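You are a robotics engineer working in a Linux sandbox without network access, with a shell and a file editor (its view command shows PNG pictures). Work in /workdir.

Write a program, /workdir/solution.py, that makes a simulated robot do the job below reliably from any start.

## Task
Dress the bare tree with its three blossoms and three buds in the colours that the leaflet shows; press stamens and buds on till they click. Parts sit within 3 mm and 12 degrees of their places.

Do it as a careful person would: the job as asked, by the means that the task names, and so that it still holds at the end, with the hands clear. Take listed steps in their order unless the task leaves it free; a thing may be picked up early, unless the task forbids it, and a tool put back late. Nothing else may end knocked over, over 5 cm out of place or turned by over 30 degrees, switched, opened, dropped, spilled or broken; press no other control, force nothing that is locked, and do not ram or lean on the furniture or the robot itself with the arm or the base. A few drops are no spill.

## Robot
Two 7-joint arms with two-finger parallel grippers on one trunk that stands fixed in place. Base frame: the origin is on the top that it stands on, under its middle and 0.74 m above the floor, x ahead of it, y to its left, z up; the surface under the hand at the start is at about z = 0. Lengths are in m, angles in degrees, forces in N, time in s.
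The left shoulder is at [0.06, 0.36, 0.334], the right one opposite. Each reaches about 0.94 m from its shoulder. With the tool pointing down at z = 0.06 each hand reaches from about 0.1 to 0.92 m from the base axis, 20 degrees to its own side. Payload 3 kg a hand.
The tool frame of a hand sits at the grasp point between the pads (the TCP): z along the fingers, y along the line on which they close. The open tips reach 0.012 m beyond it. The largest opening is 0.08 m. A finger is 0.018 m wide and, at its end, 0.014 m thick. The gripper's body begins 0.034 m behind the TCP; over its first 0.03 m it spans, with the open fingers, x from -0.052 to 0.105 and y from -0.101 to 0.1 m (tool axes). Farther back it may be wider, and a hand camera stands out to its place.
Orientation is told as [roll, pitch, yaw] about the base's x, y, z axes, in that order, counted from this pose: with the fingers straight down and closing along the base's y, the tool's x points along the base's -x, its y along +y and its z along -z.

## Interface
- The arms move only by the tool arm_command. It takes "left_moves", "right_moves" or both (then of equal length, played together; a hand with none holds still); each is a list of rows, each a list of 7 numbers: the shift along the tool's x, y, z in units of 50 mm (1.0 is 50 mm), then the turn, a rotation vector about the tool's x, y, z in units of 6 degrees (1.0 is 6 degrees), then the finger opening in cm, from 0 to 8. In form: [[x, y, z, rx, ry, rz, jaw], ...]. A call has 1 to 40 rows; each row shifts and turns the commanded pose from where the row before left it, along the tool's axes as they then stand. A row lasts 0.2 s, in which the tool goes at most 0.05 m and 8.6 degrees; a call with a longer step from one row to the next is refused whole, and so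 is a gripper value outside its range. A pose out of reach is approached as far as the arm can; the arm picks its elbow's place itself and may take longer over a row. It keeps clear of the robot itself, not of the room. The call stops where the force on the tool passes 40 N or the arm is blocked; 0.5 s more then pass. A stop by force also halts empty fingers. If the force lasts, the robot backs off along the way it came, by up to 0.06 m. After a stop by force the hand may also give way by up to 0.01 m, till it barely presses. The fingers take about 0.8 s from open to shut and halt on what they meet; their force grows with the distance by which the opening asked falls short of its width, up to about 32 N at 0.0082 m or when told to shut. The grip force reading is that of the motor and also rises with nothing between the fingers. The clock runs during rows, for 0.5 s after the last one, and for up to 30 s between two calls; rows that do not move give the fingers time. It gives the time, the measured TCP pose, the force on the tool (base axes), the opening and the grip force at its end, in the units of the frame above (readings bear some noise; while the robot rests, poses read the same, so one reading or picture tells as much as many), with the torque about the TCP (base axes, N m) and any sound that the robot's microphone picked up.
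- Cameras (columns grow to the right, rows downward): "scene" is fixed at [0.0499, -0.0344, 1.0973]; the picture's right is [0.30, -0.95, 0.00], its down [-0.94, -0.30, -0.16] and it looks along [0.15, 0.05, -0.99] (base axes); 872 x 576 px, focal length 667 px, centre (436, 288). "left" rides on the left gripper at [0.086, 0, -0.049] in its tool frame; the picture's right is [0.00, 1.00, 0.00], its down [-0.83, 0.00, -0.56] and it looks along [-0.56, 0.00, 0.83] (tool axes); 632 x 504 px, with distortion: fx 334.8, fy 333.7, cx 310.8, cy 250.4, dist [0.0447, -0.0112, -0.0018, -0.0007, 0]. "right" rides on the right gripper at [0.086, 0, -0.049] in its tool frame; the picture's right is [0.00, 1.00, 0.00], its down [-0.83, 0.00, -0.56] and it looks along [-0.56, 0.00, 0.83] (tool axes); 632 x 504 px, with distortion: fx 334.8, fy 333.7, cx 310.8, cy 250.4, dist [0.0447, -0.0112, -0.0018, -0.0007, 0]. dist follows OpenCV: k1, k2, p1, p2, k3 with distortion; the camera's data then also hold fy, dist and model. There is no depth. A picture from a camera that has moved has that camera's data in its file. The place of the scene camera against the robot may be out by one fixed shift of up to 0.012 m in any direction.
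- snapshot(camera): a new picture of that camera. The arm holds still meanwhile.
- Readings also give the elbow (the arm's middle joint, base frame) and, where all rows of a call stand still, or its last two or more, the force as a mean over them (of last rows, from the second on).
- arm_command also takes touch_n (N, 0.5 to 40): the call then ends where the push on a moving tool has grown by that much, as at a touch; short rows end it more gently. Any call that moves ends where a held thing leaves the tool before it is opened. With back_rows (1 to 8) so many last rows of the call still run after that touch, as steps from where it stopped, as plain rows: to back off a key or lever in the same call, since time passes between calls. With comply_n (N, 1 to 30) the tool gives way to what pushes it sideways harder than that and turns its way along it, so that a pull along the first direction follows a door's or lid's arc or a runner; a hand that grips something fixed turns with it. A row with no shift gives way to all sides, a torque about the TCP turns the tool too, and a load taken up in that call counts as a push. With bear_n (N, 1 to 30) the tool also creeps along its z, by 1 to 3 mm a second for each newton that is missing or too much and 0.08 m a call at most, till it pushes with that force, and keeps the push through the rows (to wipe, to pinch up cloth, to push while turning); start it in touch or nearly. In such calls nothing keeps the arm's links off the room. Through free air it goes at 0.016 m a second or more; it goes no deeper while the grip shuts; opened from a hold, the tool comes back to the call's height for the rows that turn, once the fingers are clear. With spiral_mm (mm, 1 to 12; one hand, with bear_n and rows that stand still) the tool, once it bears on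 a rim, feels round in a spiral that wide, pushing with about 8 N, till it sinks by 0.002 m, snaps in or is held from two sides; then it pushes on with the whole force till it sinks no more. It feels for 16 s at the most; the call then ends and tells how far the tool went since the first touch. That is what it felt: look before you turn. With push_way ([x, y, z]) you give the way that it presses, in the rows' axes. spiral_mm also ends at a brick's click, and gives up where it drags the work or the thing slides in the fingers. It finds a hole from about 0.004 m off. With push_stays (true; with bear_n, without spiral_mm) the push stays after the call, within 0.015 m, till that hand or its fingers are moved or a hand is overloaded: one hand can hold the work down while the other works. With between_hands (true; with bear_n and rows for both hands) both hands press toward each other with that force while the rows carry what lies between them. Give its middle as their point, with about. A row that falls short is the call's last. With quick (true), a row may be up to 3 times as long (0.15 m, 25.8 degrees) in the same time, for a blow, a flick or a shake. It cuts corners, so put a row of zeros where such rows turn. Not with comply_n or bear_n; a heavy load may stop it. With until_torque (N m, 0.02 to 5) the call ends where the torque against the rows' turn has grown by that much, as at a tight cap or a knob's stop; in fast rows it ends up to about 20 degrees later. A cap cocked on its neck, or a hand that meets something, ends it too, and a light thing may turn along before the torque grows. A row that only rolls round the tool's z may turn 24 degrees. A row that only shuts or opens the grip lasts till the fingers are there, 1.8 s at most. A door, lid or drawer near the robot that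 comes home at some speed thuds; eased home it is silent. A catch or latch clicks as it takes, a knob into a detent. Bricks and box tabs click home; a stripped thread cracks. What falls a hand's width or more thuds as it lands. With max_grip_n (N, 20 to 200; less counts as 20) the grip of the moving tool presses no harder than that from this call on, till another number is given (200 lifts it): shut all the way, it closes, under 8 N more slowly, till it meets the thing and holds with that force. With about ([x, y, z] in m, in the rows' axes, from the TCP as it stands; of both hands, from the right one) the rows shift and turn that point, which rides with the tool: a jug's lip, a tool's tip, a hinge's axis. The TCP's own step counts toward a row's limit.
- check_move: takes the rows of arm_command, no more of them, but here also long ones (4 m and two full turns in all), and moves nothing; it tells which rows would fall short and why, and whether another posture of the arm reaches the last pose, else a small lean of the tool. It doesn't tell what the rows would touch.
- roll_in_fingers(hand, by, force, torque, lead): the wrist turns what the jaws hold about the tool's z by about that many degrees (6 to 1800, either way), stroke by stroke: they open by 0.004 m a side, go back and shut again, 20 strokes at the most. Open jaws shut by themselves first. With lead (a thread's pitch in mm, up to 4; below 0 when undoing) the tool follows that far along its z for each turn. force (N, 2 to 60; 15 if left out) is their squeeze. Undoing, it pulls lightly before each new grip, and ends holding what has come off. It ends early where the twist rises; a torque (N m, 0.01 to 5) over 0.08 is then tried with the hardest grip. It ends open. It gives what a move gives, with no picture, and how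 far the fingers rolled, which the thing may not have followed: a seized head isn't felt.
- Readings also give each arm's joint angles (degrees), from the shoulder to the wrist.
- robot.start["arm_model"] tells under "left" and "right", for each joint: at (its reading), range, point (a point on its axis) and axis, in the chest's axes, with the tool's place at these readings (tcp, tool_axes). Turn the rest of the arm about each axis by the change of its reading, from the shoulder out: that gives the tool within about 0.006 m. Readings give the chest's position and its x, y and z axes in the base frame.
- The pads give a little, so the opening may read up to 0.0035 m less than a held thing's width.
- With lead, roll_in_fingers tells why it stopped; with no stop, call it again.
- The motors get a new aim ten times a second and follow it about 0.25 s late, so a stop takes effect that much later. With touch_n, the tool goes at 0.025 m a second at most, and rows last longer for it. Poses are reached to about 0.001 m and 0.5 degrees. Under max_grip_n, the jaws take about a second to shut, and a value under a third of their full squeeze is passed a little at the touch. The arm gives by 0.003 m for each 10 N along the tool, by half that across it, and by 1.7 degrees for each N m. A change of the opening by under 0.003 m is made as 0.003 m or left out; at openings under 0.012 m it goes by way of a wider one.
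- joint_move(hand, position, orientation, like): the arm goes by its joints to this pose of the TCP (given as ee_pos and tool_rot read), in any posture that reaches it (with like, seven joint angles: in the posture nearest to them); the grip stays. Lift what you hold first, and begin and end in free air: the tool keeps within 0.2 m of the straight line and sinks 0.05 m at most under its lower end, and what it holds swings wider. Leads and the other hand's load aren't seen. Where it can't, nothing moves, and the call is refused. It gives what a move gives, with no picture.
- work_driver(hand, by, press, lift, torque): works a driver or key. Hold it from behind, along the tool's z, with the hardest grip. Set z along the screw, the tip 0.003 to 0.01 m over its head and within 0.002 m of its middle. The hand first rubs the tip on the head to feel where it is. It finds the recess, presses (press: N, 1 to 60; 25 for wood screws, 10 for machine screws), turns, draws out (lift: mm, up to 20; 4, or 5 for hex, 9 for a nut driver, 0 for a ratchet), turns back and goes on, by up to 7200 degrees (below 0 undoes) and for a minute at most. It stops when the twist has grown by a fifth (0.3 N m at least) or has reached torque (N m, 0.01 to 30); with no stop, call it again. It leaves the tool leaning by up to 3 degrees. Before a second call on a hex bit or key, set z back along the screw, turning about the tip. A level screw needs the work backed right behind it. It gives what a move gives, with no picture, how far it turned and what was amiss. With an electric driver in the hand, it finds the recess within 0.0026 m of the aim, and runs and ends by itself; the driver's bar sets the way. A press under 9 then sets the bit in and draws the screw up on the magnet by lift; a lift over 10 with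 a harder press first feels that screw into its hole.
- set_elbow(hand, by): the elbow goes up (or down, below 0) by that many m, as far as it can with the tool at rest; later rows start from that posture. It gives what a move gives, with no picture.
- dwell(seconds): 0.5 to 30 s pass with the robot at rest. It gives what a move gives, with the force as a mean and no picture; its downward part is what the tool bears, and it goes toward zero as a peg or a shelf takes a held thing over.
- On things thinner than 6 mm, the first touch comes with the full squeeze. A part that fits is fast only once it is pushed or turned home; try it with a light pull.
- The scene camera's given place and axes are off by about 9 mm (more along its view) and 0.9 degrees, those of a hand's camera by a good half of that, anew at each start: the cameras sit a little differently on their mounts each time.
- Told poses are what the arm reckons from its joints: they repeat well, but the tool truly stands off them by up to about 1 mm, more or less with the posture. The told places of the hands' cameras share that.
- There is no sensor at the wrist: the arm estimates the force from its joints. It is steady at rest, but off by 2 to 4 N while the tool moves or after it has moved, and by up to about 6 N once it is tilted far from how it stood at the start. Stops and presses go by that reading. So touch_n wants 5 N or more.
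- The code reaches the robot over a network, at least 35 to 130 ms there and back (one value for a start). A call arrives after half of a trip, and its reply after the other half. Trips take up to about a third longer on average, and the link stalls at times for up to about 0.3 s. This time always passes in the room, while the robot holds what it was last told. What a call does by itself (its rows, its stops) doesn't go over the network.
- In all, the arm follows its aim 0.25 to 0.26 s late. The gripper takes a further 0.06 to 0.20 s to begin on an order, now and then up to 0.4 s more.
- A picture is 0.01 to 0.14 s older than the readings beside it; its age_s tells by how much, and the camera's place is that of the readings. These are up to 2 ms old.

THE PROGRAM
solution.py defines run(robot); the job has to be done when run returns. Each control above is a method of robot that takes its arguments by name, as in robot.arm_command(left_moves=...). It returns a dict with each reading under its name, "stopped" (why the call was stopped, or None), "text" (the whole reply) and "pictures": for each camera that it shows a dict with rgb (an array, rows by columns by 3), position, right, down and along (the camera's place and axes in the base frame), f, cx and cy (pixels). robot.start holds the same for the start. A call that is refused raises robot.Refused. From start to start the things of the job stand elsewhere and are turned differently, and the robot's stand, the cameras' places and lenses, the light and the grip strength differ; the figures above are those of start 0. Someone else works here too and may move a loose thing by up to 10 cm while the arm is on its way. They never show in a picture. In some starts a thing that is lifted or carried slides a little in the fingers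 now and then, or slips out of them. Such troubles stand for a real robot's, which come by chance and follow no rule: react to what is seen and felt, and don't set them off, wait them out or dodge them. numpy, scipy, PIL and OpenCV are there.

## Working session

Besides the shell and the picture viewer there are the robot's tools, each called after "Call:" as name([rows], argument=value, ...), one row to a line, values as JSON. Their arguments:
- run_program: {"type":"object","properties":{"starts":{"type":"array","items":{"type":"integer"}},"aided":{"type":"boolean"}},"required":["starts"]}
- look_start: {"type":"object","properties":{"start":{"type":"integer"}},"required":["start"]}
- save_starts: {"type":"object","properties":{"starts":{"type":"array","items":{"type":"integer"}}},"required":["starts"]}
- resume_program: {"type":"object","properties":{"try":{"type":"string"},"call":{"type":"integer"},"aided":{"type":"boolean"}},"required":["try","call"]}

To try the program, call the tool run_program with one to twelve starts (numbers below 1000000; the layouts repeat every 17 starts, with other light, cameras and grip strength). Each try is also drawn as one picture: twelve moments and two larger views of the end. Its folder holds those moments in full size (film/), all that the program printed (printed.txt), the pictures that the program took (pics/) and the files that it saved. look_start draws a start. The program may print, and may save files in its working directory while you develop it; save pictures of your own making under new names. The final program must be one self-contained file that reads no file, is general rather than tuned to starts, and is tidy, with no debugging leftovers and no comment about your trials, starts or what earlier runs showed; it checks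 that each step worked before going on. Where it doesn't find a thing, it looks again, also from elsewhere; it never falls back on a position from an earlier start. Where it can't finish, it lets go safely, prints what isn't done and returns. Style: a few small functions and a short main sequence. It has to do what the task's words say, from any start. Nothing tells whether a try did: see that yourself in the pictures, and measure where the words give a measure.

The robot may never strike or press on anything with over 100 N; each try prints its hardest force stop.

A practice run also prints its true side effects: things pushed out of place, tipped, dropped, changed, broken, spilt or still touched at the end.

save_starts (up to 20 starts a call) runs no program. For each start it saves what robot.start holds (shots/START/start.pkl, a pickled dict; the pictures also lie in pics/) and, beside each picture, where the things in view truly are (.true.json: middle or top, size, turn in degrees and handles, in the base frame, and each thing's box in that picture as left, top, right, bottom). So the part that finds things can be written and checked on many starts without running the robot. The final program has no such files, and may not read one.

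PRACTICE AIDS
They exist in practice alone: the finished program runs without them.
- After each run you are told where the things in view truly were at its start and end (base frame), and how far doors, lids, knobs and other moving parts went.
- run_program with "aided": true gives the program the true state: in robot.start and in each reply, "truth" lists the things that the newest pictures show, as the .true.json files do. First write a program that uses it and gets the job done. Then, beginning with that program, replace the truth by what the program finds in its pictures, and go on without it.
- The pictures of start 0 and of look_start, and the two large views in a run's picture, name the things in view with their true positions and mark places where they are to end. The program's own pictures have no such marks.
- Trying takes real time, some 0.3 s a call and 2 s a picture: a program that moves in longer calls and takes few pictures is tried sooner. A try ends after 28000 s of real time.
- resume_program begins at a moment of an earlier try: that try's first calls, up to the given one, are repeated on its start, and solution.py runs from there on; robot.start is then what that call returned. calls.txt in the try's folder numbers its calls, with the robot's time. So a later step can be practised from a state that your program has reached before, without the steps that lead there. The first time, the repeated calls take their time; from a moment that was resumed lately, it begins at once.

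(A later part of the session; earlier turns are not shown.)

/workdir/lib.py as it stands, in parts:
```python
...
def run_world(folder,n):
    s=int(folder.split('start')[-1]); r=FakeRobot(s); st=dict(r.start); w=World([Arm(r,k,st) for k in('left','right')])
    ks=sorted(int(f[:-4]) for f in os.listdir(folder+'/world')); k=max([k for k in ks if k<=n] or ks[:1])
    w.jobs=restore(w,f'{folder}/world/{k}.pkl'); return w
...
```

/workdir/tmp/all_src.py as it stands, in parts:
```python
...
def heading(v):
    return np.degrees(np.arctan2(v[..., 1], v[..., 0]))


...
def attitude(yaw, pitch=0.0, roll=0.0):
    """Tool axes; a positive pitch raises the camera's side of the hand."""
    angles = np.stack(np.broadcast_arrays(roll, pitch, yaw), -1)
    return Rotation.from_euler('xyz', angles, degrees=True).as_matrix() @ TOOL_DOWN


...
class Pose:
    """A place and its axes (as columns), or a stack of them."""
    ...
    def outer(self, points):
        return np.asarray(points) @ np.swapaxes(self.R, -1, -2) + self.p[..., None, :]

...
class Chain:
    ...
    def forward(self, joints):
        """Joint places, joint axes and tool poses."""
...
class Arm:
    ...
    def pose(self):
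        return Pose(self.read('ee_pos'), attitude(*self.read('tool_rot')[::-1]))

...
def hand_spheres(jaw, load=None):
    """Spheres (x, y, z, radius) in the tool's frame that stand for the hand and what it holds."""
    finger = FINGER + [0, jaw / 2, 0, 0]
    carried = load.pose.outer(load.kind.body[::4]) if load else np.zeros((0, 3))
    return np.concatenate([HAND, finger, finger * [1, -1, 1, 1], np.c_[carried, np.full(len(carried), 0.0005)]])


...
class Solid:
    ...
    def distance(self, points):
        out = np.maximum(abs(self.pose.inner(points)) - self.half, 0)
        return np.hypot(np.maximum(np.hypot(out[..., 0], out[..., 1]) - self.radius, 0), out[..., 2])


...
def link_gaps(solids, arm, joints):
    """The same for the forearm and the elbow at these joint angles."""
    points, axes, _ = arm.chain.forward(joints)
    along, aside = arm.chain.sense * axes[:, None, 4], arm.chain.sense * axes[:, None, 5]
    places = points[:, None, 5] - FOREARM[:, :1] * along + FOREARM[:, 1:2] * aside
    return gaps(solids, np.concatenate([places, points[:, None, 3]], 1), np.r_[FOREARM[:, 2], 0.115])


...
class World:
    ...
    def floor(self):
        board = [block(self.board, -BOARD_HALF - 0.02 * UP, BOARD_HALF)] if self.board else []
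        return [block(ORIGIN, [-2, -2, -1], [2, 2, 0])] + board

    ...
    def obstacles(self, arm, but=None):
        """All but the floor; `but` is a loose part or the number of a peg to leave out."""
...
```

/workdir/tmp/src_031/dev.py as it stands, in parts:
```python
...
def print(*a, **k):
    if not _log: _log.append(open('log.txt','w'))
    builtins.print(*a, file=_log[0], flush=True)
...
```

```bash
cd /workdir && cat src/g_grip.py main.py
```

```text
# ---------------------------------------------------------------- taking parts and putting them down

PITCHES = np.array([-28, -14, 0, 13, 26, 39, 52])
STEEP_PITCHES = np.r_[PITCHES, 65, 78]
SKIM = 0.016  # a part is carried this low between two places on the table, so that it stays near if it falls


@dataclass
class Grip:
    """A way to take a part, and how often that part will have to be put down before it goes on its peg."""
    arm: Arm
    tool: Pose
    lifted: Pose
    joints: np.ndarray
    jaw: float
    widths: tuple
    load: Part
    regrips: int
    cost: float


def approach(tools, distance=0.05):
    """Where the hand waits before it goes down to these poses."""
    return tools.shifted(distance * unit(UP - tools.axis))


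def sunk(world, tools, hand):
    """How far the hand's lowest point would lie under the table, the board or the gravel."""
    places = tools.outer(hand[:, :3])
    return np.max(world.level(places, 0.003) + hand[:, 3] - places[..., 2], -1)


def release_pitches(kind):
    return STEEP_PITCHES if kind.family == 'ring' else PITCHES


def tilts(kind, axis):
    """The tilt of a held part with this axis in the tool's frame, for each pitch at which it may be let go."""
    return angle(np.einsum('kij,...j->...ki', attitude(0, release_pitches(kind)), axis), UP)


def grip_height(part):
    """Where along its axis the pads are to meet the part."""
    if part.kind.family == 'ring' and part.tilt > 135:
        return part.kind.height - 0.005
    return part.kind.hold if part.tilt < 15 else part.kind.side_hold


def attitudes(world, neat, scatter):
    """Yaw, pitch, roll and slide along the pads for the grips to try, on a grid or scattered about it."""
    pitches, slides = (PITCHES, [0]) if neat else (np.r_[-41, STEEP_PITCHES], span(0.012, 0.004))
    options = table(range(0, 360, 10), pitches, span(16, 8), slides)
    return (options + scatter * world.chance.uniform(-1, 1, options.shape) * [5, 7, 4, 0.002]).T


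def grips(world, arm, part, peg_yaws, neat, limit):
    """This arm's ways to take the part, as far as they may cost less than the limit.

    A neat grip goes squarely across the part; any other serves only to get it out of a tight place.
    """
    kind, lying = part.kind, part.kind.family != 'ring' and 45 < part.tilt < 135
    yaw, pitch, roll, slide = attitudes(world, neat, not neat or limit > 300)
    yaw += heading(part.pose.axis)
    R = attitude(yaw, pitch, roll)
    skew = abs(angle(R[..., 1], part.pose.axis) - 90)
    axes = unit(part.pose.axis @ R * np.where(skew[:, None] < 55, [1, 0, 1], 1))
    lean, any_way = tilts(kind, axes).min(-1), lying and not neat
    height = kind.height / 2 if any_way else grip_height(part)
    widths = 2 * kind.radius, np.hypot(2 * kind.profile[0][0], kind.height) if any_way else 2 * kind.radius
    jaw, contact = widths[1] + (0.014 if neat else 0.008), part.pose.at(height * UP)
    final = (len(peg_yaws) > 0) & neat & (part.tilt < 5) & (pitch == 0) & (roll == 0)
    twist = world.mistwist(kind, heading(part.pose.R[:, 0]) + np.subtract.outer(peg_yaws, yaw)).min(0, initial=36)
    regrips = np.where(final, 0, 1 + ((lean > kind.steady) | any_way))
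    overhang = np.where(skew < 20, 0.008, (skew > 70) * (abs(pitch) < 20) * (kind.profile[-1][0] - 0.002))
    off_pads = np.maximum(abs(slide) - 0.005 - lying * overhang, 0)
    cost = (100 * regrips + 60 * (not neat) + 0.3 * abs(pitch) + 2 * abs(roll) + 3000 * abs(slide) + np.minimum(skew, 90 - skew)
            + 0.5 * np.minimum(lean, 60) + 50 * length(contact - arm.chain.shoulder) + world.chance.uniform(0, 8, len(R))
            + 3 * final * twist + 80000 * off_pads)
    chosen = np.flatnonzero(((skew < 25) | any_way) & (off_pads < 0.004) & (cost < limit))
    tools = Pose(contact + slide[:, None] * attitude(yaw)[..., 0], R)[chosen]
    lift = sunk(world, tools, np.vstack([hand_spheres(jaw), hand_spheres(widths[0])])) + 0.0015
    tools = tools.shifted(np.maximum(lift, 0)[:, None] * UP)
    bite = bite_of(tools, part, contact)
    chosen, tools, bite = chosen[bite > 0], tools[bite > 0], bite[bite > 0]
    room, joints = reachable(world, arm, [approach(tools), tools], jaw, but=part)
    cost = cost[chosen] + 10000 * np.maximum(0.012 - room, 0) + 40000 * np.maximum(0.005 - bite, 0)
    for k in np.flatnonzero(room > 0):
        axis, tool = axes[chosen[k]], tools[k]
        free = tool.inverse @ part.pose
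        held = Pose(tool.inner(contact) * [1, 0, 1] - height * axis, turn_onto(free.axis, axis) @ free.R)
        lifted = approach(tool, SKIM) if regrips[chosen[k]] and room[k] > 0.006 else approach(tool)
        yield Grip(arm, tool, lifted, joints[k], jaw, widths, replace(part, pose=held), regrips[chosen[k]], cost[k])


def bite_of(tools, part, contact):
    """How far the fingertips reach below the two places where the pads will meet the part."""
    closing = tools.R[..., 1]
    slip = np.multiply.outer(closing @ part.pose.axis, part.pose.axis)
    tips = tools.outer([[-0.009, 0, TIP], [0.009, 0, TIP]])[..., 2].min(-1)
    return contact[2] - tips - part.kind.radius * abs(slip[:, 2])


def best_grip(world, part, finishers, limits=(60, 190, *range(300, 900, 30))):
    """The best way to take the part, or None; the search goes on till it is under a rising limit of cost.

    `finishers` tells for each arm at which yaws its hand gets to the part's peg.
    """
    best = None
    for limit in limits:
        for arm, neat in itertools.product(world.arms, (True, False)):
            for grip in grips(world, arm, part, finishers[arm], neat, limit):
                best = grip if not best or grip.cost < best.cost else best
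        if best and best.cost < limit:
            break
    return best


def still_there(arm, part):
    """Look from just above; a ring whose hub faces away gets the benefit of the doubt."""
    picture = arm.look()
    if part.kind.family == 'ring' and angle(picture.camera.p - part.middle, part.pose.axis) > 50:
        return True
    pose, support = fit_part([picture], part.kind, Pose(part.middle, np.eye(3)), [part.pose], [0.002, 0.002, 0, 5, 5, 5])
    shift = replace(part, pose=pose).middle - part.middle
    return support > 0.3 and length(shift) < 0.005


def take(world, part, grip):
    """Grip the part and lift it."""
    arm, above = grip.arm, approach(grip.tool)
    arm.set_jaw(grip.jaw)
    go(world, arm, above, grip.joints)
    part.sure = False
    if not still_there(arm, part):
        raise Trouble(f'the {part} has moved')
    arm.glide(grip.tool, 0.005, touch_n=8)
    reached = length(arm.pose.p - grip.tool.p) < 0.003
    if reached:
        arm.set_jaw(0)
    if not reached or not grip.widths[0] - 0.0055 < arm.width < grip.widths[1] + 0.003:
        arm.set_jaw(grip.jaw)
        arm.glide(above)
        raise Trouble(f'the fingers missed the {part}')
    world.loose.remove(part)
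    world.focus = part.middle
    arm.load = replace(grip.load, pose=grip.load.pose.shifted(grip.tool.R.T @ (grip.tool.p - arm.pose.p) * [1, 0, 1]))
    if not arm.glide(grip.lifted, 0.008) or not arm.holding:
        raise Trouble(f'the {part} did not come up')


def free_spots(world, arm):
    """Level places on the board and the table with room around them, and how much of it."""
    places = table(span(0.2, 0.04) + 0.4, span(0.44, 0.04) + world.pot.p[1], [0])
    levels = world.level(places[:, None] + 0.04 * table([-1, 1], [-1, 1], [0]))
    places[:, 2] = levels[:, 0]
    room = np.min([solid.distance(places) for solid in world.obstacles(arm)], 0)
    good = (np.ptp(levels, axis=1) == 0) & (room > 0.055)
    return places[good], room[good]


def landing(load, tool, level):
    """The part as it will rest once the fingers have opened at this pose."""
    part, kind = replace(load, pose=tool @ load.pose), load.kind
    if part.tilt <= kind.steady or kind.family == 'ring':
        return replace(part, pose=level_pose(*part.pose.p[:2], level, heading(part.pose.R[:, 0])))
    return replace(part, pose=standing(kind, np.r_[part.middle[:2], level + kind.radius], unit(part.pose.axis * [1, 1, 0])))


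def hindrances(world, arm, joints):
    """At how many of some places on the direct way to each posture the loaded hand would have to rise over something."""
    solids, hand = world.obstacles(arm), hand_spheres(arm.width, arm.load)
    ways = np.linspace(arm.joints, joints, 6)[1:-1]
    return sum(hand_gaps(solids, arm.chain.forward(angles)[2], hand) < 0.008 for angles in ways)


def ways_down(world, arm):
    """Poses at which the hand can let go of its load, best first, with their joints and the level under them."""
    kind, (spots, space) = arm.load.kind, free_spots(world, arm)
    lean, pitches = tilts(kind, arm.load.pose.axis), release_pitches(kind)
    stands = lean.min() <= kind.steady or kind.family == 'ring'
    pitch = pitches[np.argmin(abs(lean - (0 if stands else 90)) + 0.05 * abs(pitches))]
    spot, yaw = table(range(len(spots)), range(0, 360, 30)).T
    spots, space = spots[spot.astype(int)], space[spot.astype(int)]
    tools = Pose(spots, attitude(yaw, pitch))
    lift = sunk(world, tools, hand_spheres(arm.width, arm.load)) + 0.001
    tools = tools.shifted(lift[:, None] * UP)
    room, joints = reachable(world, arm, [approach(tools, SKIM), tools, approach(tools)], arm.width + 0.012, arm.load)
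    good = (room > 0.004) & (lift < np.min(lift, where=room > 0.004, initial=1) + 0.001)
    cost = (200 * length(spots - arm.pose.p) + 0.1 * length(joints - arm.joints) + 3000 * (0.03 - room)
            + 600 * np.maximum(0.11 - space, 0) + 600 * np.maximum(length(spots - arm.chain.shoulder) - 0.7, 0)
            + world.chance.uniform(0, 10, len(yaw)) + 30 * hindrances(world, arm, joints))
    return [(tools[k], joints[k], spots[k, 2]) for k in np.argsort(cost) if good[k]]


def best_way_down(world, arm, finishers):
    """The way down after which the part is best placed for the next grip."""
    tried = []
    for tool, joints, level in ways_down(world, arm):
        part = landing(arm.load, tool, level)
        alike = [other for *_, other in tried if length(other.middle - part.middle) < 0.07
                 and angle(other.pose.axis, part.pose.axis) < 40]
        if not alike:
            wanted = 50 if part.tilt < 45 else 165
            grip = best_grip(world, part, finishers, [wanted + 30])
            tried.append((grip.cost if grip else np.inf, tool, joints, part))
            if tried[-1][0] < wanted or len(tried) > 24:
                break
    if not tried:
        raise Trouble('there is no room to put a part down')
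    return min(tried, key=lambda way: way[0])[1:]


def let_go(arm, away):
    arm.load = None
    arm.set_jaw(arm.width + 0.012)
    arm.glide(away)


def put_down(world, arm, finishers):
    """Put the held part on a free spot, upright if the grip allows it."""
    tool, joints, part = best_way_down(world, arm, finishers)
    go(world, arm, approach(tool, SKIM), joints)
    arm.glide(tool.shifted(0.006 * UP), 0.005, touch_n=6)
    if not arm.holding or arm.pose.p[2] > tool.p[2] + 0.01:
        arm.glide(approach(tool))
        raise Trouble(f'the {part} did not get down to its spot')
    arm.glide(tool.shifted(-0.0015 * UP), 0.0015, touch_n=5)
    let_go(arm, approach(tool))
    world.loose.append(replace(part, sure=False))
    world.focus = part.middle


def note_loss(world, arm, part):
    """What a hand has lost is taken to lie somewhere under it."""
    world.focus = np.r_[arm.pose.p[:2], world.level(arm.pose.p) + 0.009]
    world.loose.append(replace(part, pose=standing(part.kind, world.focus), sure=False))
    arm.load = None


def note_losses(world):
    for arm in world.arms:
        if arm.load and not arm.holding:
            note_loss(world, arm, arm.load)


# ---------------------------------------------------------------- the job

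ATTEMPTS = 14
PASSES = 3


def rise(world, level=0.27):
    """Both hands go straight up, clear of everything on the table."""
    for arm in world.arms:
        if arm.pose.p[2] < level - 0.01:
            arm.aim = arm.pose
            arm.glide(Pose(np.r_[arm.pose.p[:2], level], arm.pose.R), 0.02)


def set_up(world):
    """Find the tree, the leaflet and the parts; gives the jobs."""
    world.pot = world.board = world.panel = None
    rise(world, 0.4)
    shots = survey(world)
    find_tree(world, shots)
    close = [picture for arm in world.arms[::-1] for picture in study_tree(world, arm)]
    world.board, support = fit_board(developed(shots), world.board)
    world.panel = find_panel(developed(shots) + close, world.pot)
    if support < 0.4 or not world.panel:
        raise Trouble('the board or the leaflet is not to be seen')
    list_loose(world, developed(shots))
    world.upset = False
    return read_leaflet(world)


def take_stock(world):
    """Find everything afresh after an upset."""
    rise(world)
    shots = survey(world)
    find_tree(world, shots)
    for arm in world.arms:
        if visit(world, arm, Pose(world.pot.p + 0.2 * UP, attitude(heading(world.pot.p - arm.chain.shoulder) / 2))):
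            pot = track(arm.look(), world.pot, world.marks)
            world.pot = level_pose(*pot.p, heading(pot.R[:, 0]))
            break
    world.panel = find_panel(developed(shots), world.pot) or world.panel
    list_loose(world, developed(shots))
    world.upset = False


def awkwardness(world, part):
    """Least for the part that was handled last or else has most room around it, unless taking it has failed."""
    snags = 0.1 * sum(length(part.middle - snag) < 0.02 for snag in world.snags)
    if world.focus is not None:
        return snags + length(part.middle - world.focus)
    return snags - min(solid.distance(part.middle) for solid in world.obstacles(world.arms[0], but=part))


def locate(world, job):
    """A measured loose part for the job, or None; looks closely and searches afresh as needed."""
    surveys = world.surveys + 2
    for _ in range(12):
        doubtful = [part for part in world.loose if not part.sure and part.kind.family == job.kind.family]
        part = min(filter(job.fits, world.loose), key=lambda part: awkwardness(world, part), default=None)
        if part and part.sure:
            return part
        if part:
            world.focus = part.middle
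            inspect(world, part)
        elif world.surveys < surveys:
            list_loose(world, developed(survey(world)))
        elif doubtful:
            inspect(world, doubtful[0])
    return None


def make_room(world, part):
    """Look at something that lies near a part which no hand can take, or take it away if it is truly there."""
    near = [other for other in world.loose if other is not part and length(other.middle - part.middle) < 0.12]
    other = min(near, key=lambda other: length(other.middle - part.middle) * world.chance.uniform(1, 2), default=None)
    if other and not other.sure:
        inspect(world, other)
    elif other and (grip := best_grip(world, other, dict.fromkeys(world.arms, []))):
        take(world, other, grip)
    part.sure = False


def advance(world, job):
    """Take the job's part once, and put it on its peg or else where it is better to take.

    Tells whether there is no more to do for now, as the part is on its peg or cannot be found.
    """
    finishers = {arm: [heading(tool.R[:, 1]) - 90 for tool, _ in ways_to_peg(world, arm, job)[:16]] for arm in world.arms}
    for arm in world.arms:
        if arm.holding:
            put_down(world, arm, finishers)
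    if fell_on_peg(world, job):
        world.done.append(job)
        return True
    part = locate(world, job)
    if not part:
        return True
    world.snags.append(part.middle)
    grip = best_grip(world, part, finishers)
    if not grip:
        make_room(world, part)
        raise Trouble(f'no hand can take the {part}')
    take(world, part, grip)
    world.snags.pop()
    if grip.regrips == 0:
        mount(world, grip.arm, job)
        world.done.append(job)
    return job in world.done


def attempt(world, step, *arguments):
    """What the step gives, or None after trouble."""
    try:
        return step(world, *arguments)
    except Trouble as trouble:
        print(f'Trying again: {trouble}.')
        world.upset |= isinstance(trouble, Upset)
        return None


def dress(world, job):
    """Work at one job till it is done or the attempts are used up."""
    world.focus = None
    for arm in world.arms:
        arm.dead_ends.clear()
    for _ in range(ATTEMPTS):
        note_losses(world)
        if attempt(world, *([take_stock] if world.upset else [advance, job])):
            return


def retire(world, arm):
    """Put down what the hand still holds and take it away; tells that this is done."""
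    note_losses(world)
    if arm.holding:
        put_down(world, arm, dict.fromkeys(world.arms, [0]))
    park(world, arm)
    return True


def give_up(world, arm):
    """Lower the hand till it touches, let go there and rise."""
    start = arm.aim = arm.pose
    if arm.holding:
        arm.glide(Pose(start.p * [1, 1, 0], start.R), 0.005, touch_n=6)
        let_go(arm, start)
    rise(world, 0.35)


def clear_hands(world):
    for arm in world.arms:
        if not any(attempt(world, retire, arm) for _ in range(4)):
            attempt(world, give_up, arm)


def run(robot):
    state = dict(robot.start)
    world = World([Arm(robot, name, state) for name in ('left', 'right')])
    jobs = next(filter(None, (attempt(world, set_up) for _ in SHIFTS)), None)
    if not jobs:
        print('Not done: the tree, its board or the leaflet could not be made out, so no part was moved.')
        return
    for k, job in PASSES * list(enumerate(jobs)):
        if job not in world.done and all(under in world.done for under in jobs[:k] if under.peg == job.peg):
            dress(world, job)
    clear_hands(world)
    left = [str(job) for job in jobs if job not in world.done]
    print(f'Not done: {", ".join(left)}.' if left else 'The tree is dressed.')
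```

```bash
cd /workdir && cat lib.py fn.sh sm.py; ls runs/033* | head -30; . ./fn.sh; ls runs | tail -12
```

```text
import glob,pickle,os
src=''.join(open(f).read()+'\n' for f in sorted(glob.glob('src/[a-z]_*.py')))
exec(compile(src,'all_src','exec'))
open('tmp/all_src.py','w').write(src)
from mont import mont
np.set_printoptions(suppress=True, precision=4, linewidth=200)
def runs(pat='runs/00[89]*'):
    for f in sorted(glob.glob(pat+'/D.pkl')):
        D=pickle.load(open(f,'rb')); s=int(f.split('start')[1].split('/')[0])
        yield s,D
LAY=pickle.load(open('tmp/layouts.pkl','rb'))
def draw(p,pose,bodies,half=40,scale=3,col=(255,255,0),centre=None):
    uv=p.project(pose.p if centre is None else centre); M=np.array([[scale,0,scale*(half-uv[0])],[0,scale,scale*(half-uv[1])]])
    im=cv2.warpAffine(np.clip(p.rgb[...,::-1]*1.3,0,255).astype(np.uint8),M,(2*half*scale,)*2,flags=cv2.INTER_CUBIC)
    for b in bodies:
        pts,_=outline(p,pose.outer(b))
        for q in p.project(pts)@M[:,:2].T+M[:,2]:
            x,y=np.round(q).astype(int)
            if 0<=x<len(im) and 0<=y<len(im): im[y,x]=col
    return im
C=pickle.load(open('tmp/C.pkl','rb')); W=pickle.load(open('tmp/W.pkl','rb'))
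def pic(s,d): return Picture(d["pic"],C[s,d["h"]][0],W[s]["g"][d["h"]],0.08)
def scatter(groups,lim,size=700):
    im=np.full((size,size,3),255,np.uint8)
    P=lambda x,y:(int((x-lim[0])/(lim[1]-lim[0])*size),int((lim[3]-y)/(lim[3]-lim[2])*size))
    for v in np.arange(-3,3,0.1 if lim[1]-lim[0]<1.6 else 0.5):
        cv2.line(im,P(v,-9),P(v,9),(225,)*3); cv2.line(im,P(-9,v),P(9,v),(225,)*3)
        cv2.putText(im,f'{v:.1f}',(P(v,0)[0],size-3),0,0.35,(0,0,0)); cv2.putText(im,f'{v:.1f}',(0,P(0,v)[1]),0,0.35,(0,0,0))
    for pts,col,r in groups:
        for x,y in pts: cv2.circle(im,P(x,y),r,col,-1)
    return im
class FakeRobot:
    def __init__(s,n): s.start=pickle.load(open(f'shots/{n%17}/start.pkl','rb'))
def fake_world(s):
    r=FakeRobot(s); st=dict(r.start); w=World([Arm(r,n,st) for n in('left','right')])
    T=LAY[s%17]
    if s in W: w.pot=Pose(*C[s,'left'][1:]); w.board=Pose(*W[s]['board']); w.panel=Pose(*W[s]['panel'])
    return w
KIND={'large petal ring':LARGE,'small petal ring':SMALL,'stamen':STAMEN,'flower bud':BUD}
def closeups(pat='runs/01[12]*'):
    for f in sorted(glob.glob(pat+'/cal.pkl')):
        c=pickle.load(open(f,'rb')); D=pickle.load(open(f.replace('cal.pkl','D.pkl'),'rb')); s=int(f.split('start')[1].split('/')[0])
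        w=fake_world(s)
        for k in('pot','board','panel'): setattr(w,k,Pose(*c[k]))
        for tag in sorted({d['tag'] for d in D if d['tag'].startswith('part')}):
            dd=[d for d in D if d['tag']==tag]
            if len(dd)<2: continue
            P=[Picture(d['pic'],*c['m'][d['h']]) for d in dd]
            aim=P[0].on_level(P[0].middle,0.015)[0]
            t=min([t for d in dd for t in d['truth'] if t['name'] in KIND],key=lambda t:length(aim-t['centre']))
            yield s,w,P,t
def true_axis(t): return turn(UP,t['yaw'])@turn([1,0,0],t['tilt'])@UP
def _dev():
    g=dict(globals()); exec(open('src/dev.py').read(),g); return g['restore']
restore=_dev()
def run_world(folder,n):
    s=int(folder.split('start')[-1]); r=FakeRobot(s); st=dict(r.start); w=World([Arm(r,k,st) for k in('left','right')])
    ks=sorted(int(f[:-4]) for f in os.listdir(folder+'/world')); k=max([k for k in ks if k<=n] or ks[:1])
    w.jobs=restore(w,f'{folder}/world/{k}.pkl'); return w
def shots_of(folder): return {d['n']:d for d in pickle.load(open(folder+'/D.pkl','rb'))}
def marked(folder,word):
    """(snapshot, line) for the log lines that begin with the word"""
    D=shots_of(folder); import re; n=0
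    for l in open(folder+'/log.txt'):
        m=re.match(r'   \[(\d+)\]',l)
        if m: n=int(m[1])
        elif l.startswith(word) and n+1 in D: yield D[n+1],l.strip()
def at_shot(folder,d):
    w=run_world(folder,d['n']); arm=w.arms[d['h']=='right']; arm.state.update(d['state']); return w,arm,arm.develop(d['pic'])
import json
def saved(folder,lo=1,hi=10**6):
    """(number, hand, shot) from a run's own pics folder"""
    out=[]
    for f in sorted(glob.glob(folder+'/pics/*.json'),key=lambda f:int(os.path.basename(f).split('_')[0])):
        n,h=os.path.basename(f)[:-5].split('_')[:2]
        if lo<=int(n)<=hi and h in('left','right') and 'true' not in f:
            d=json.load(open(f)); d['rgb']=cv2.imread(f[:-5]+'.png')[...,::-1]; out.append((int(n),h,d))
    return out
f () 
{ 
    awk -v a=$2 -v b=$3 '{if(match($0,/^   \[[0-9]+\]/)){n=substr($0,5,RLENGTH-5)+0} if(n>=a&&n<=b)print}' runs/$1/log.txt | sed -E "s/joint_move it found no way there; nothing moved//; s/'(hand|position|orientation)': //g; s/F\[[^]]*\] //; s/t=[0-9.]+ //" | cut -c1-${4:-170}
}
import sys,glob,re
for f in sorted(glob.glob('runs/'+sys.argv[1]+'*/log.txt')):
    L=open(f).read().split('\n'); n=0; ev=[]
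    for l in L:
        m=re.match(r'   \[(\d+)\]',l)
        if m: n=int(m[1])
        if l.startswith(('TROUBLE','Trying again')): ev.append(f'{n}: {l[l.index(" ",7):]}')
        if 'REFUSED' in l: ev.append(f'{n}: refused')
        if re.search('HEARD (?!snap)',l): ev.append(f'{n}: '+l[l.index('HEARD'):])
        if 'passed its limit' in l or 'blocked' in l or 'fell short' in l: ev.append(f'{n}: '+l[l.index('stopped'):][:70] if 'stopped' in l else l[-70:])
        if l.startswith('Not done'): ev.append(l)
    c=lambda w:sum(l.startswith(w) for l in L)
    print(f[5:-8],'grips',c('GRIP'),'spirals',sum('it sank' in l or 'felt' in l for l in L),'|',' | '.join(ev[:int(sys.argv[2]) if sys.argv[2:] else 14]))
runs/033_start1003:
D.pkl
calls.txt
film
film.png
log.txt
pics
printed.txt
solution.py
world

runs/033_start1005:
D.pkl
calls.txt
film
film.png
log.txt
pics
printed.txt
solution.py
world

runs/033_start1006:
D.pkl
calls.txt
film
film.png
log.txt
pics
printed.txt
031_start1011
031_start1012
031_start1013
031_start1014
031_start1015
032_start1003
033_start1003
033_start1005
033_start1006
033_start1015
033_start1017
033_start1019
```

```bash
cd /workdir && . ./fn.sh; f 033_start1017 466 478 330; echo; f 033_start1017 497 504 330; ls runs/033_start1017/film; grep -n "" runs/033_start1017/calls.txt | sed -n 470,476p | cut -c1-300
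```

```text
   [466] arm_c right [0.2405, -0.2502, 0.0345] [0.3, 52.0, 30.0] w=0.0127   
   [467] arm_c right [0.2406, -0.2499, 0.0274] [0.3, 52.0, 30.0] w=0.0127   
   [468] arm_c right [0.2399, -0.2507, 0.0273] [0.3, 52.0, 30.0] w=0.0248   
   [469] arm_c right [0.2593, -0.2395, 0.0739] [0.3, 51.9, 30.0] w=0.0248   
   [470] joint right [0.2948, -0.2757, 0.0867] [0.0, 50.2, -20.1] w=0.0248 err 0.9 dq 0.3 J [5, 11, 2, 152, 22, 66, 8]  
   [472] joint right [0.2079, -0.1793, 0.1376] [5.4, 61.9, 101.8] w=0.0248 err 0.6 dq 3.8 J [67, 7, 3, 151, -23, 82, -12]  
   [473] joint right [0.2164, -0.1779, 0.09] [-1.1, 63.3, 97.9] w=0.0248 err 23.3 dq 5.7 J [70, 17, -1, 149, -27, 76, -7] stopped (right hand): the force on the tool passed its limit at 49 N (the readings are fro 
Trying again: the right arm stopped on its way.
   [474] arm_c right [0.2187, -0.1748, 0.2705] [0.4, 64.0, 99.2] w=0.0248   
   [475] joint right [0.4006, -0.4003, 0.6202] [0.0, 0.2, 0.0] w=0.0248 err 0.7 dq 0.3 J [-6, -31, 0, 106, 0, 105, -7]  
   [476] joint left [0.5022, 0.2595, 0.3217] [0.2, 33.8, 0.0] w=0.0248 err 0.7 dq 4.2 J [6, 6, 4, 111, 5, 97, 9]  
   [478] joint left [0.3883, 0.3417, 0.2977] [-0.3, 49.9, 4.8] w=0.0248 err 0.8 dq 0.5 J [1, -2, 0, 128, 4, 104, 4]  

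   [497] joint right [0.294, -0.2759, 0.0844] [-0.1, 50.0, -19.9] w=0.0248 err 0.5 dq 0.1 J [5, 11, 2, 153, 22, 65, 8]  
   [499] joint right [0.2816, -0.2592, 0.1211] [-1.6, 51.5, -0.9] w=0.0248 err 0.2 dq 5.5 J [10, 6, 6, 151, 11, 74, 8]  
   [500] joint right [0.22, -0.1761, 0.1055] [-0.4, 65.1, 99.8] w=0.0248 err 0.6 dq 2.0 J [70, 15, 0, 148, -28, 80, -8]  
   [501] joint right [0.2212, -0.1745, 0.0758] [-9.4, 58.2, 91.6] w=0.0248 err 10.5 dq 6.5 J [69, 16, 0, 151, -30, 70, -2] stopped (right hand): the force on the tool passed its limit at 43 N (the readings are fro 
Trying again: the right arm stopped on its way.
   [502] arm_c right [0.2237, -0.1682, 0.2707] [-7.8, 59.7, 92.9] w=0.0248   
   [503] joint right [0.3997, -0.4004, 0.6203] [0.2, 0.1, 0.0] w=0.0248 err 0.6 dq 0.2 J [-7, -31, 0, 106, 0, 105, -7]  
   [504] joint left [0.4727, 0.4203, 0.3209] [0.0, 34.3, 0.0] w=0.0248 err 0.7 dq 0.3 J [-6, 0, 0, 118, -4, 96, -6]  
00_0s.png
01_37s.png
02_90s.png
03_133s.png
04_190s.png
05_268s.png
06_418s.png
07_580s.png
08_718s.png
09_840s.png
10_1036s.png
11_1191s.png
470:470 714.4 s joint_move
471:471 714.5 s snapshot
472:472 717.8 s joint_move
473:473 719.0 s joint_move
474:474 721.4 s arm_command
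475:475 724.5 s joint_move
476:476 726.5 s joint_move
```

```bash
cd /workdir && cat > t1.py <<'E'
from lib import *
w=run_world('runs/033_start1017',472); arm=w.arms[1]
print(w.pot.p, heading(w.pot.R[:,0]), [str(j) for j in w.done])
for p,rpy,J in (([0.2164,-0.1779,0.09],[-1.1,63.3,97.9],[70,17,-1,149,-27,76,-7]),([0.2212,-0.1745,0.0758],[-9.4,58.2,91.6],[69,16,0,151,-30,70,-2]),([0.22,-0.1761,0.1055],[-0.4,65.1,99.8],[70,15,0,148,-28,80,-8]),([0.22,-0.1761,0.066],[-0.4,65.1,99.8],[70,19,0,149,-28,76,-8])):
    tool=Pose(np.array(p),attitude(*rpy[::-1])); hand=hand_spheres(0.025)
    pl=tool.outer(hand[:,:3])
    sol=w.obstacles(arm)+w.floor()
    d=np.array([s.distance(pl)-hand[:,3] for s in sol])
    order=np.argsort(d.min(1))[:4]
    print('pose',p)
    for i in order: print('   solid',i,sol[i].pose.p,sol[i].half,sol[i].radius,'d',d[i].min().round(4),'sphere',hand[d[i].argmin()])
    pts,axes,t=arm.chain.forward(np.array([J],float)); print('   joints',pts[0,3:].round(3).tolist(), t.p, 'axes',axes[0,4:].round(2).tolist())
    print('   link',[(i,link_gaps([s],arm,np.array([J],float)).round(4)) for i,s in enumerate(sol) if link_gaps([s],arm,np.array([J],float))<0.03])
E
OMP_NUM_THREADS=1 python t1.py; sed -n '/\[473\]/p;/\[501\]/p' runs/033_start1017/log.txt | cut -c1-600; cat runs/033_start1017/printed.txt | tail -20
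```

```text
[0.3203 0.0698 0.0461] -0.15991593424470502 ['pink large ring on peg 1', 'red large ring on peg 2', 'white large ring on peg 3', 'white small ring on peg 1', 'pink small ring on peg 2', 'red small ring on peg 3', 'yellow stamen on peg 1']
pose [0.2164, -0.1779, 0.09]
   solid 38 [ 0.29   -0.0143  0.1156] (0, 0, np.float64(0.011000000000000003)) 0.03 d 0.0253 sphere [ 0.    -0.072 -0.075  0.032]
   solid 23 [ 0.29   -0.0142  0.0901] (0, 0, np.float64(0.012999999999999998)) 0.032 d 0.0274 sphere [ 0.    -0.072 -0.075  0.032]
   solid 41 [ 0.29   -0.0143  0.1231] (0, 0, np.float64(0.009500000000000008)) 0.0215 d 0.0314 sphere [ 0.     0.    -0.165  0.052]
   solid 13 [ 0.2025 -0.1419  0.018 ] (0, 0, np.float64(0.013999999999999999)) 0.0159 d 0.0358 sphere [-0.046  0.013 -0.051  0.006]
   joints [[0.12, -0.199, 0.612], [0.183, -0.039, 0.26], [0.183, -0.039, 0.26], [0.203, -0.094, 0.134]] [[ 0.2166 -0.1824  0.0898]] axes [[0.09, 0.22, -0.97], [-0.99, -0.09, -0.11], [0.13, -0.89, -0.44]]
   link []
pose [0.2212, -0.1745, 0.0758]
   solid 38 [ 0.29   -0.0143  0.1156] (0, 0, np.float64(0.011000000000000003)) 0.03 d 0.0245 sphere [ 0.    -0.072 -0.075  0.032]
   solid 23 [ 0.29   -0.0142  0.0901] (0, 0, np.float64(0.012999999999999998)) 0.032 d 0.0255 sphere [ 0.    -0.072 -0.075  0.032]
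   solid 13 [ 0.2025 -0.1419  0.018 ] (0, 0, np.float64(0.013999999999999999)) 0.0159 d 0.0283 sphere [-0.046  0.013 -0.051  0.006]
   solid 14 [ 0.1724 -0.1245  0.009 ] (0, 0, np.float64(0.013999999999999999)) 0.0159 d 0.0309 sphere [-0.046  0.039 -0.051  0.006]
   joints [[0.12, -0.205, 0.615], [0.179, -0.049, 0.259], [0.179, -0.049, 0.259], [0.201, -0.092, 0.13]] [[ 0.2188 -0.1756  0.0779]] axes [[0.08, 0.21, -0.97], [-0.98, -0.14, -0.11], [0.18, -0.84, -0.52]]
   link []
pose [0.22, -0.1761, 0.1055]
   solid 38 [ 0.29   -0.0143  0.1156] (0, 0, np.float64(0.011000000000000003)) 0.03 d 0.022 sphere [ 0.    -0.072 -0.075  0.032]
   solid 23 [ 0.29   -0.0142  0.0901] (0, 0, np.float64(0.012999999999999998)) 0.032 d 0.0294 sphere [ 0.    -0.072 -0.075  0.032]
   solid 41 [ 0.29   -0.0143  0.1231] (0, 0, np.float64(0.009500000000000008)) 0.0215 d 0.0296 sphere [ 0.    -0.072 -0.075  0.032]
   solid 29 [ 0.36   -0.0384  0.1181] (0, 0, np.float64(0.012999999999999998)) 0.032 d 0.0361 sphere [ 0.    -0.072 -0.075  0.032]
   joints [[0.115, -0.208, 0.618], [0.181, -0.029, 0.275], [0.181, -0.029, 0.275], [0.205, -0.086, 0.151]] [[ 0.2216 -0.1747  0.1089]] axes [[0.1, 0.27, -0.96], [-0.98, -0.12, -0.14], [0.17, -0.89, -0.42]]
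   link [(1, array([0.0273]))]
pose [0.22, -0.1761, 0.066]
   solid 13 [ 0.2025 -0.1419  0.018 ] (0, 0, np.float64(0.013999999999999999)) 0.0159 d 0.0129 sphere [-0.046  0.013 -0.051  0.006]
   solid 38 [ 0.29   -0.0143  0.1156] (0, 0, np.float64(0.011000000000000003)) 0.03 d 0.0163 sphere [ 0.     0.    -0.165  0.052]
   solid 14 [ 0.1724 -0.1245  0.009 ] (0, 0, np.float64(0.013999999999999999)) 0.0159 d 0.0166 sphere [-0.046  0.039 -0.051  0.006]
   solid 23 [ 0.29   -0.0142  0.0901] (0, 0, np.float64(0.012999999999999998)) 0.032 d 0.0191 sphere [ 0.    -0.072 -0.075  0.032]
   joints [[0.122, -0.19, 0.606], [0.177, -0.039, 0.248], [0.177, -0.039, 0.248], [0.197, -0.098, 0.124]] [[ 0.2125 -0.1872  0.0821]] axes [[0.07, 0.2, -0.98], [-0.99, -0.13, -0.1], [0.16, -0.9, -0.41]]
   link [(1, array([0.0265]))]
   [473] t=719.0 joint right [0.2164, -0.1779, 0.09] [-1.1, 63.3, 97.9] F[0.2, -5.0, 5.3] w=0.0248 err 23.3 dq 5.7 J [70, 17, -1, 149, -27, 76, -7] stopped (right hand): the force on the tool passed its limit at 49 N (the readings are fro 
   [501] t=758.9 joint right [0.2212, -0.1745, 0.0758] [-9.4, 58.2, 91.6] F[2.7, -2.4, 1.2] w=0.0248 err 10.5 dq 6.5 J [69, 16, 0, 151, -30, 70, -2] stopped (right hand): the force on the tool passed its limit at 43 N (the readings are fro 
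```

View /workdir/runs/033_start1017/film/08_718s.png

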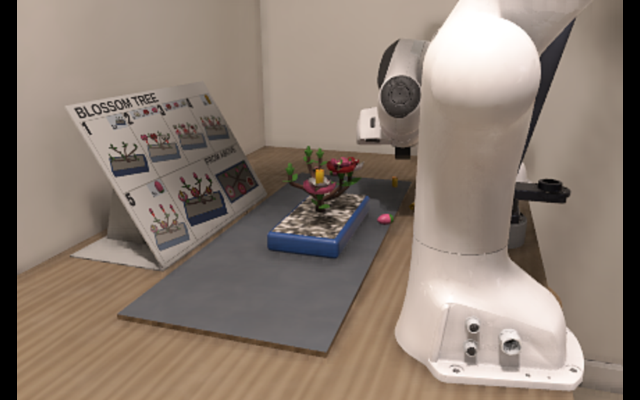

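```bash
cd /workdir && python - <<'E'
import cv2,numpy as np
a=cv2.imread('runs/033_start1017/film/08_718s.png')[30:200,330:470]
a=cv2.resize(a,None,fx=4,fy=4,interpolation=cv2.INTER_CUBIC)
b=cv2.imread('start0/pics/000_scene.png')
b=cv2.resize(b,(int(b.shape[1]*a.shape[0]/b.shape[0]),a.shape[0]))
cv2.imwrite('tmp/v.png',np.hstack([a,b]))
E
. ./fn.sh; f 033_start1017 66 70 260; f 033_start1015 616 620 260
```

```text
   [66] joint right [0.2988, 0.1612, 0.1879] [0.1, 0.2, -160.0] w=0.0548 err 0.4 dq 5.4 J [60, 15, 5, 122, -2, 43, -133]  
track [0.1 0.5 0.5] [ 0.35 -0.08  0.24]
in fingers pink large ring was [-0.1  0.  19.2] is [-1.5  1.4 18.3] [ 0.  -0.1] 0.93
   [68] arm_c right [0.2993, 0.1629, 0.1648] [0.1, 0.2, -160.0] w=0.0548  stopped in row 6 (right hand): the force on the tool changed by as much as was asked; the  
   [69] arm_c right [0.2993, 0.163, 0.1648] [0.1, 0.2, -160.0] w=0.0548   
   [70] arm_c right [0.2992, 0.163, 0.1877] [0.1, 0.2, -160.0] w=0.0548   
Trying again: something is in the way of the pink large ring on peg 1.
   [616] joint left [0.3597, -0.1369, 0.1927] [0.2, 0.0, -50.0] w=0.02 err 0.7 dq 2.7 J [56, 16, 3, 120, -1, 44, 10]  
track [ 0.3 -0.2  0.1] [ 0.05  0.01 -0.03]
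in fingers pink bud was [ 0.5  0.  17.9] is [ 0.1  0.8 18.5] [-0.7  0.9] 0.82
   [618] arm_c left [0.3599, -0.1378, 0.1739] [0.7, -0.4, -50.0] w=0.02  stopped in row 6 (left hand): the force on the tool changed by as much as was asked; the c 
   [619] arm_c left [0.3599, -0.1378, 0.1739] [0.7, -0.4, -50.0] w=0.02   
   [620] arm_c left [0.3589, -0.1378, 0.1915] [0.7, -0.4, -50.0] w=0.02   
Trying again: something is in the way of the pink bud on peg 6.
```

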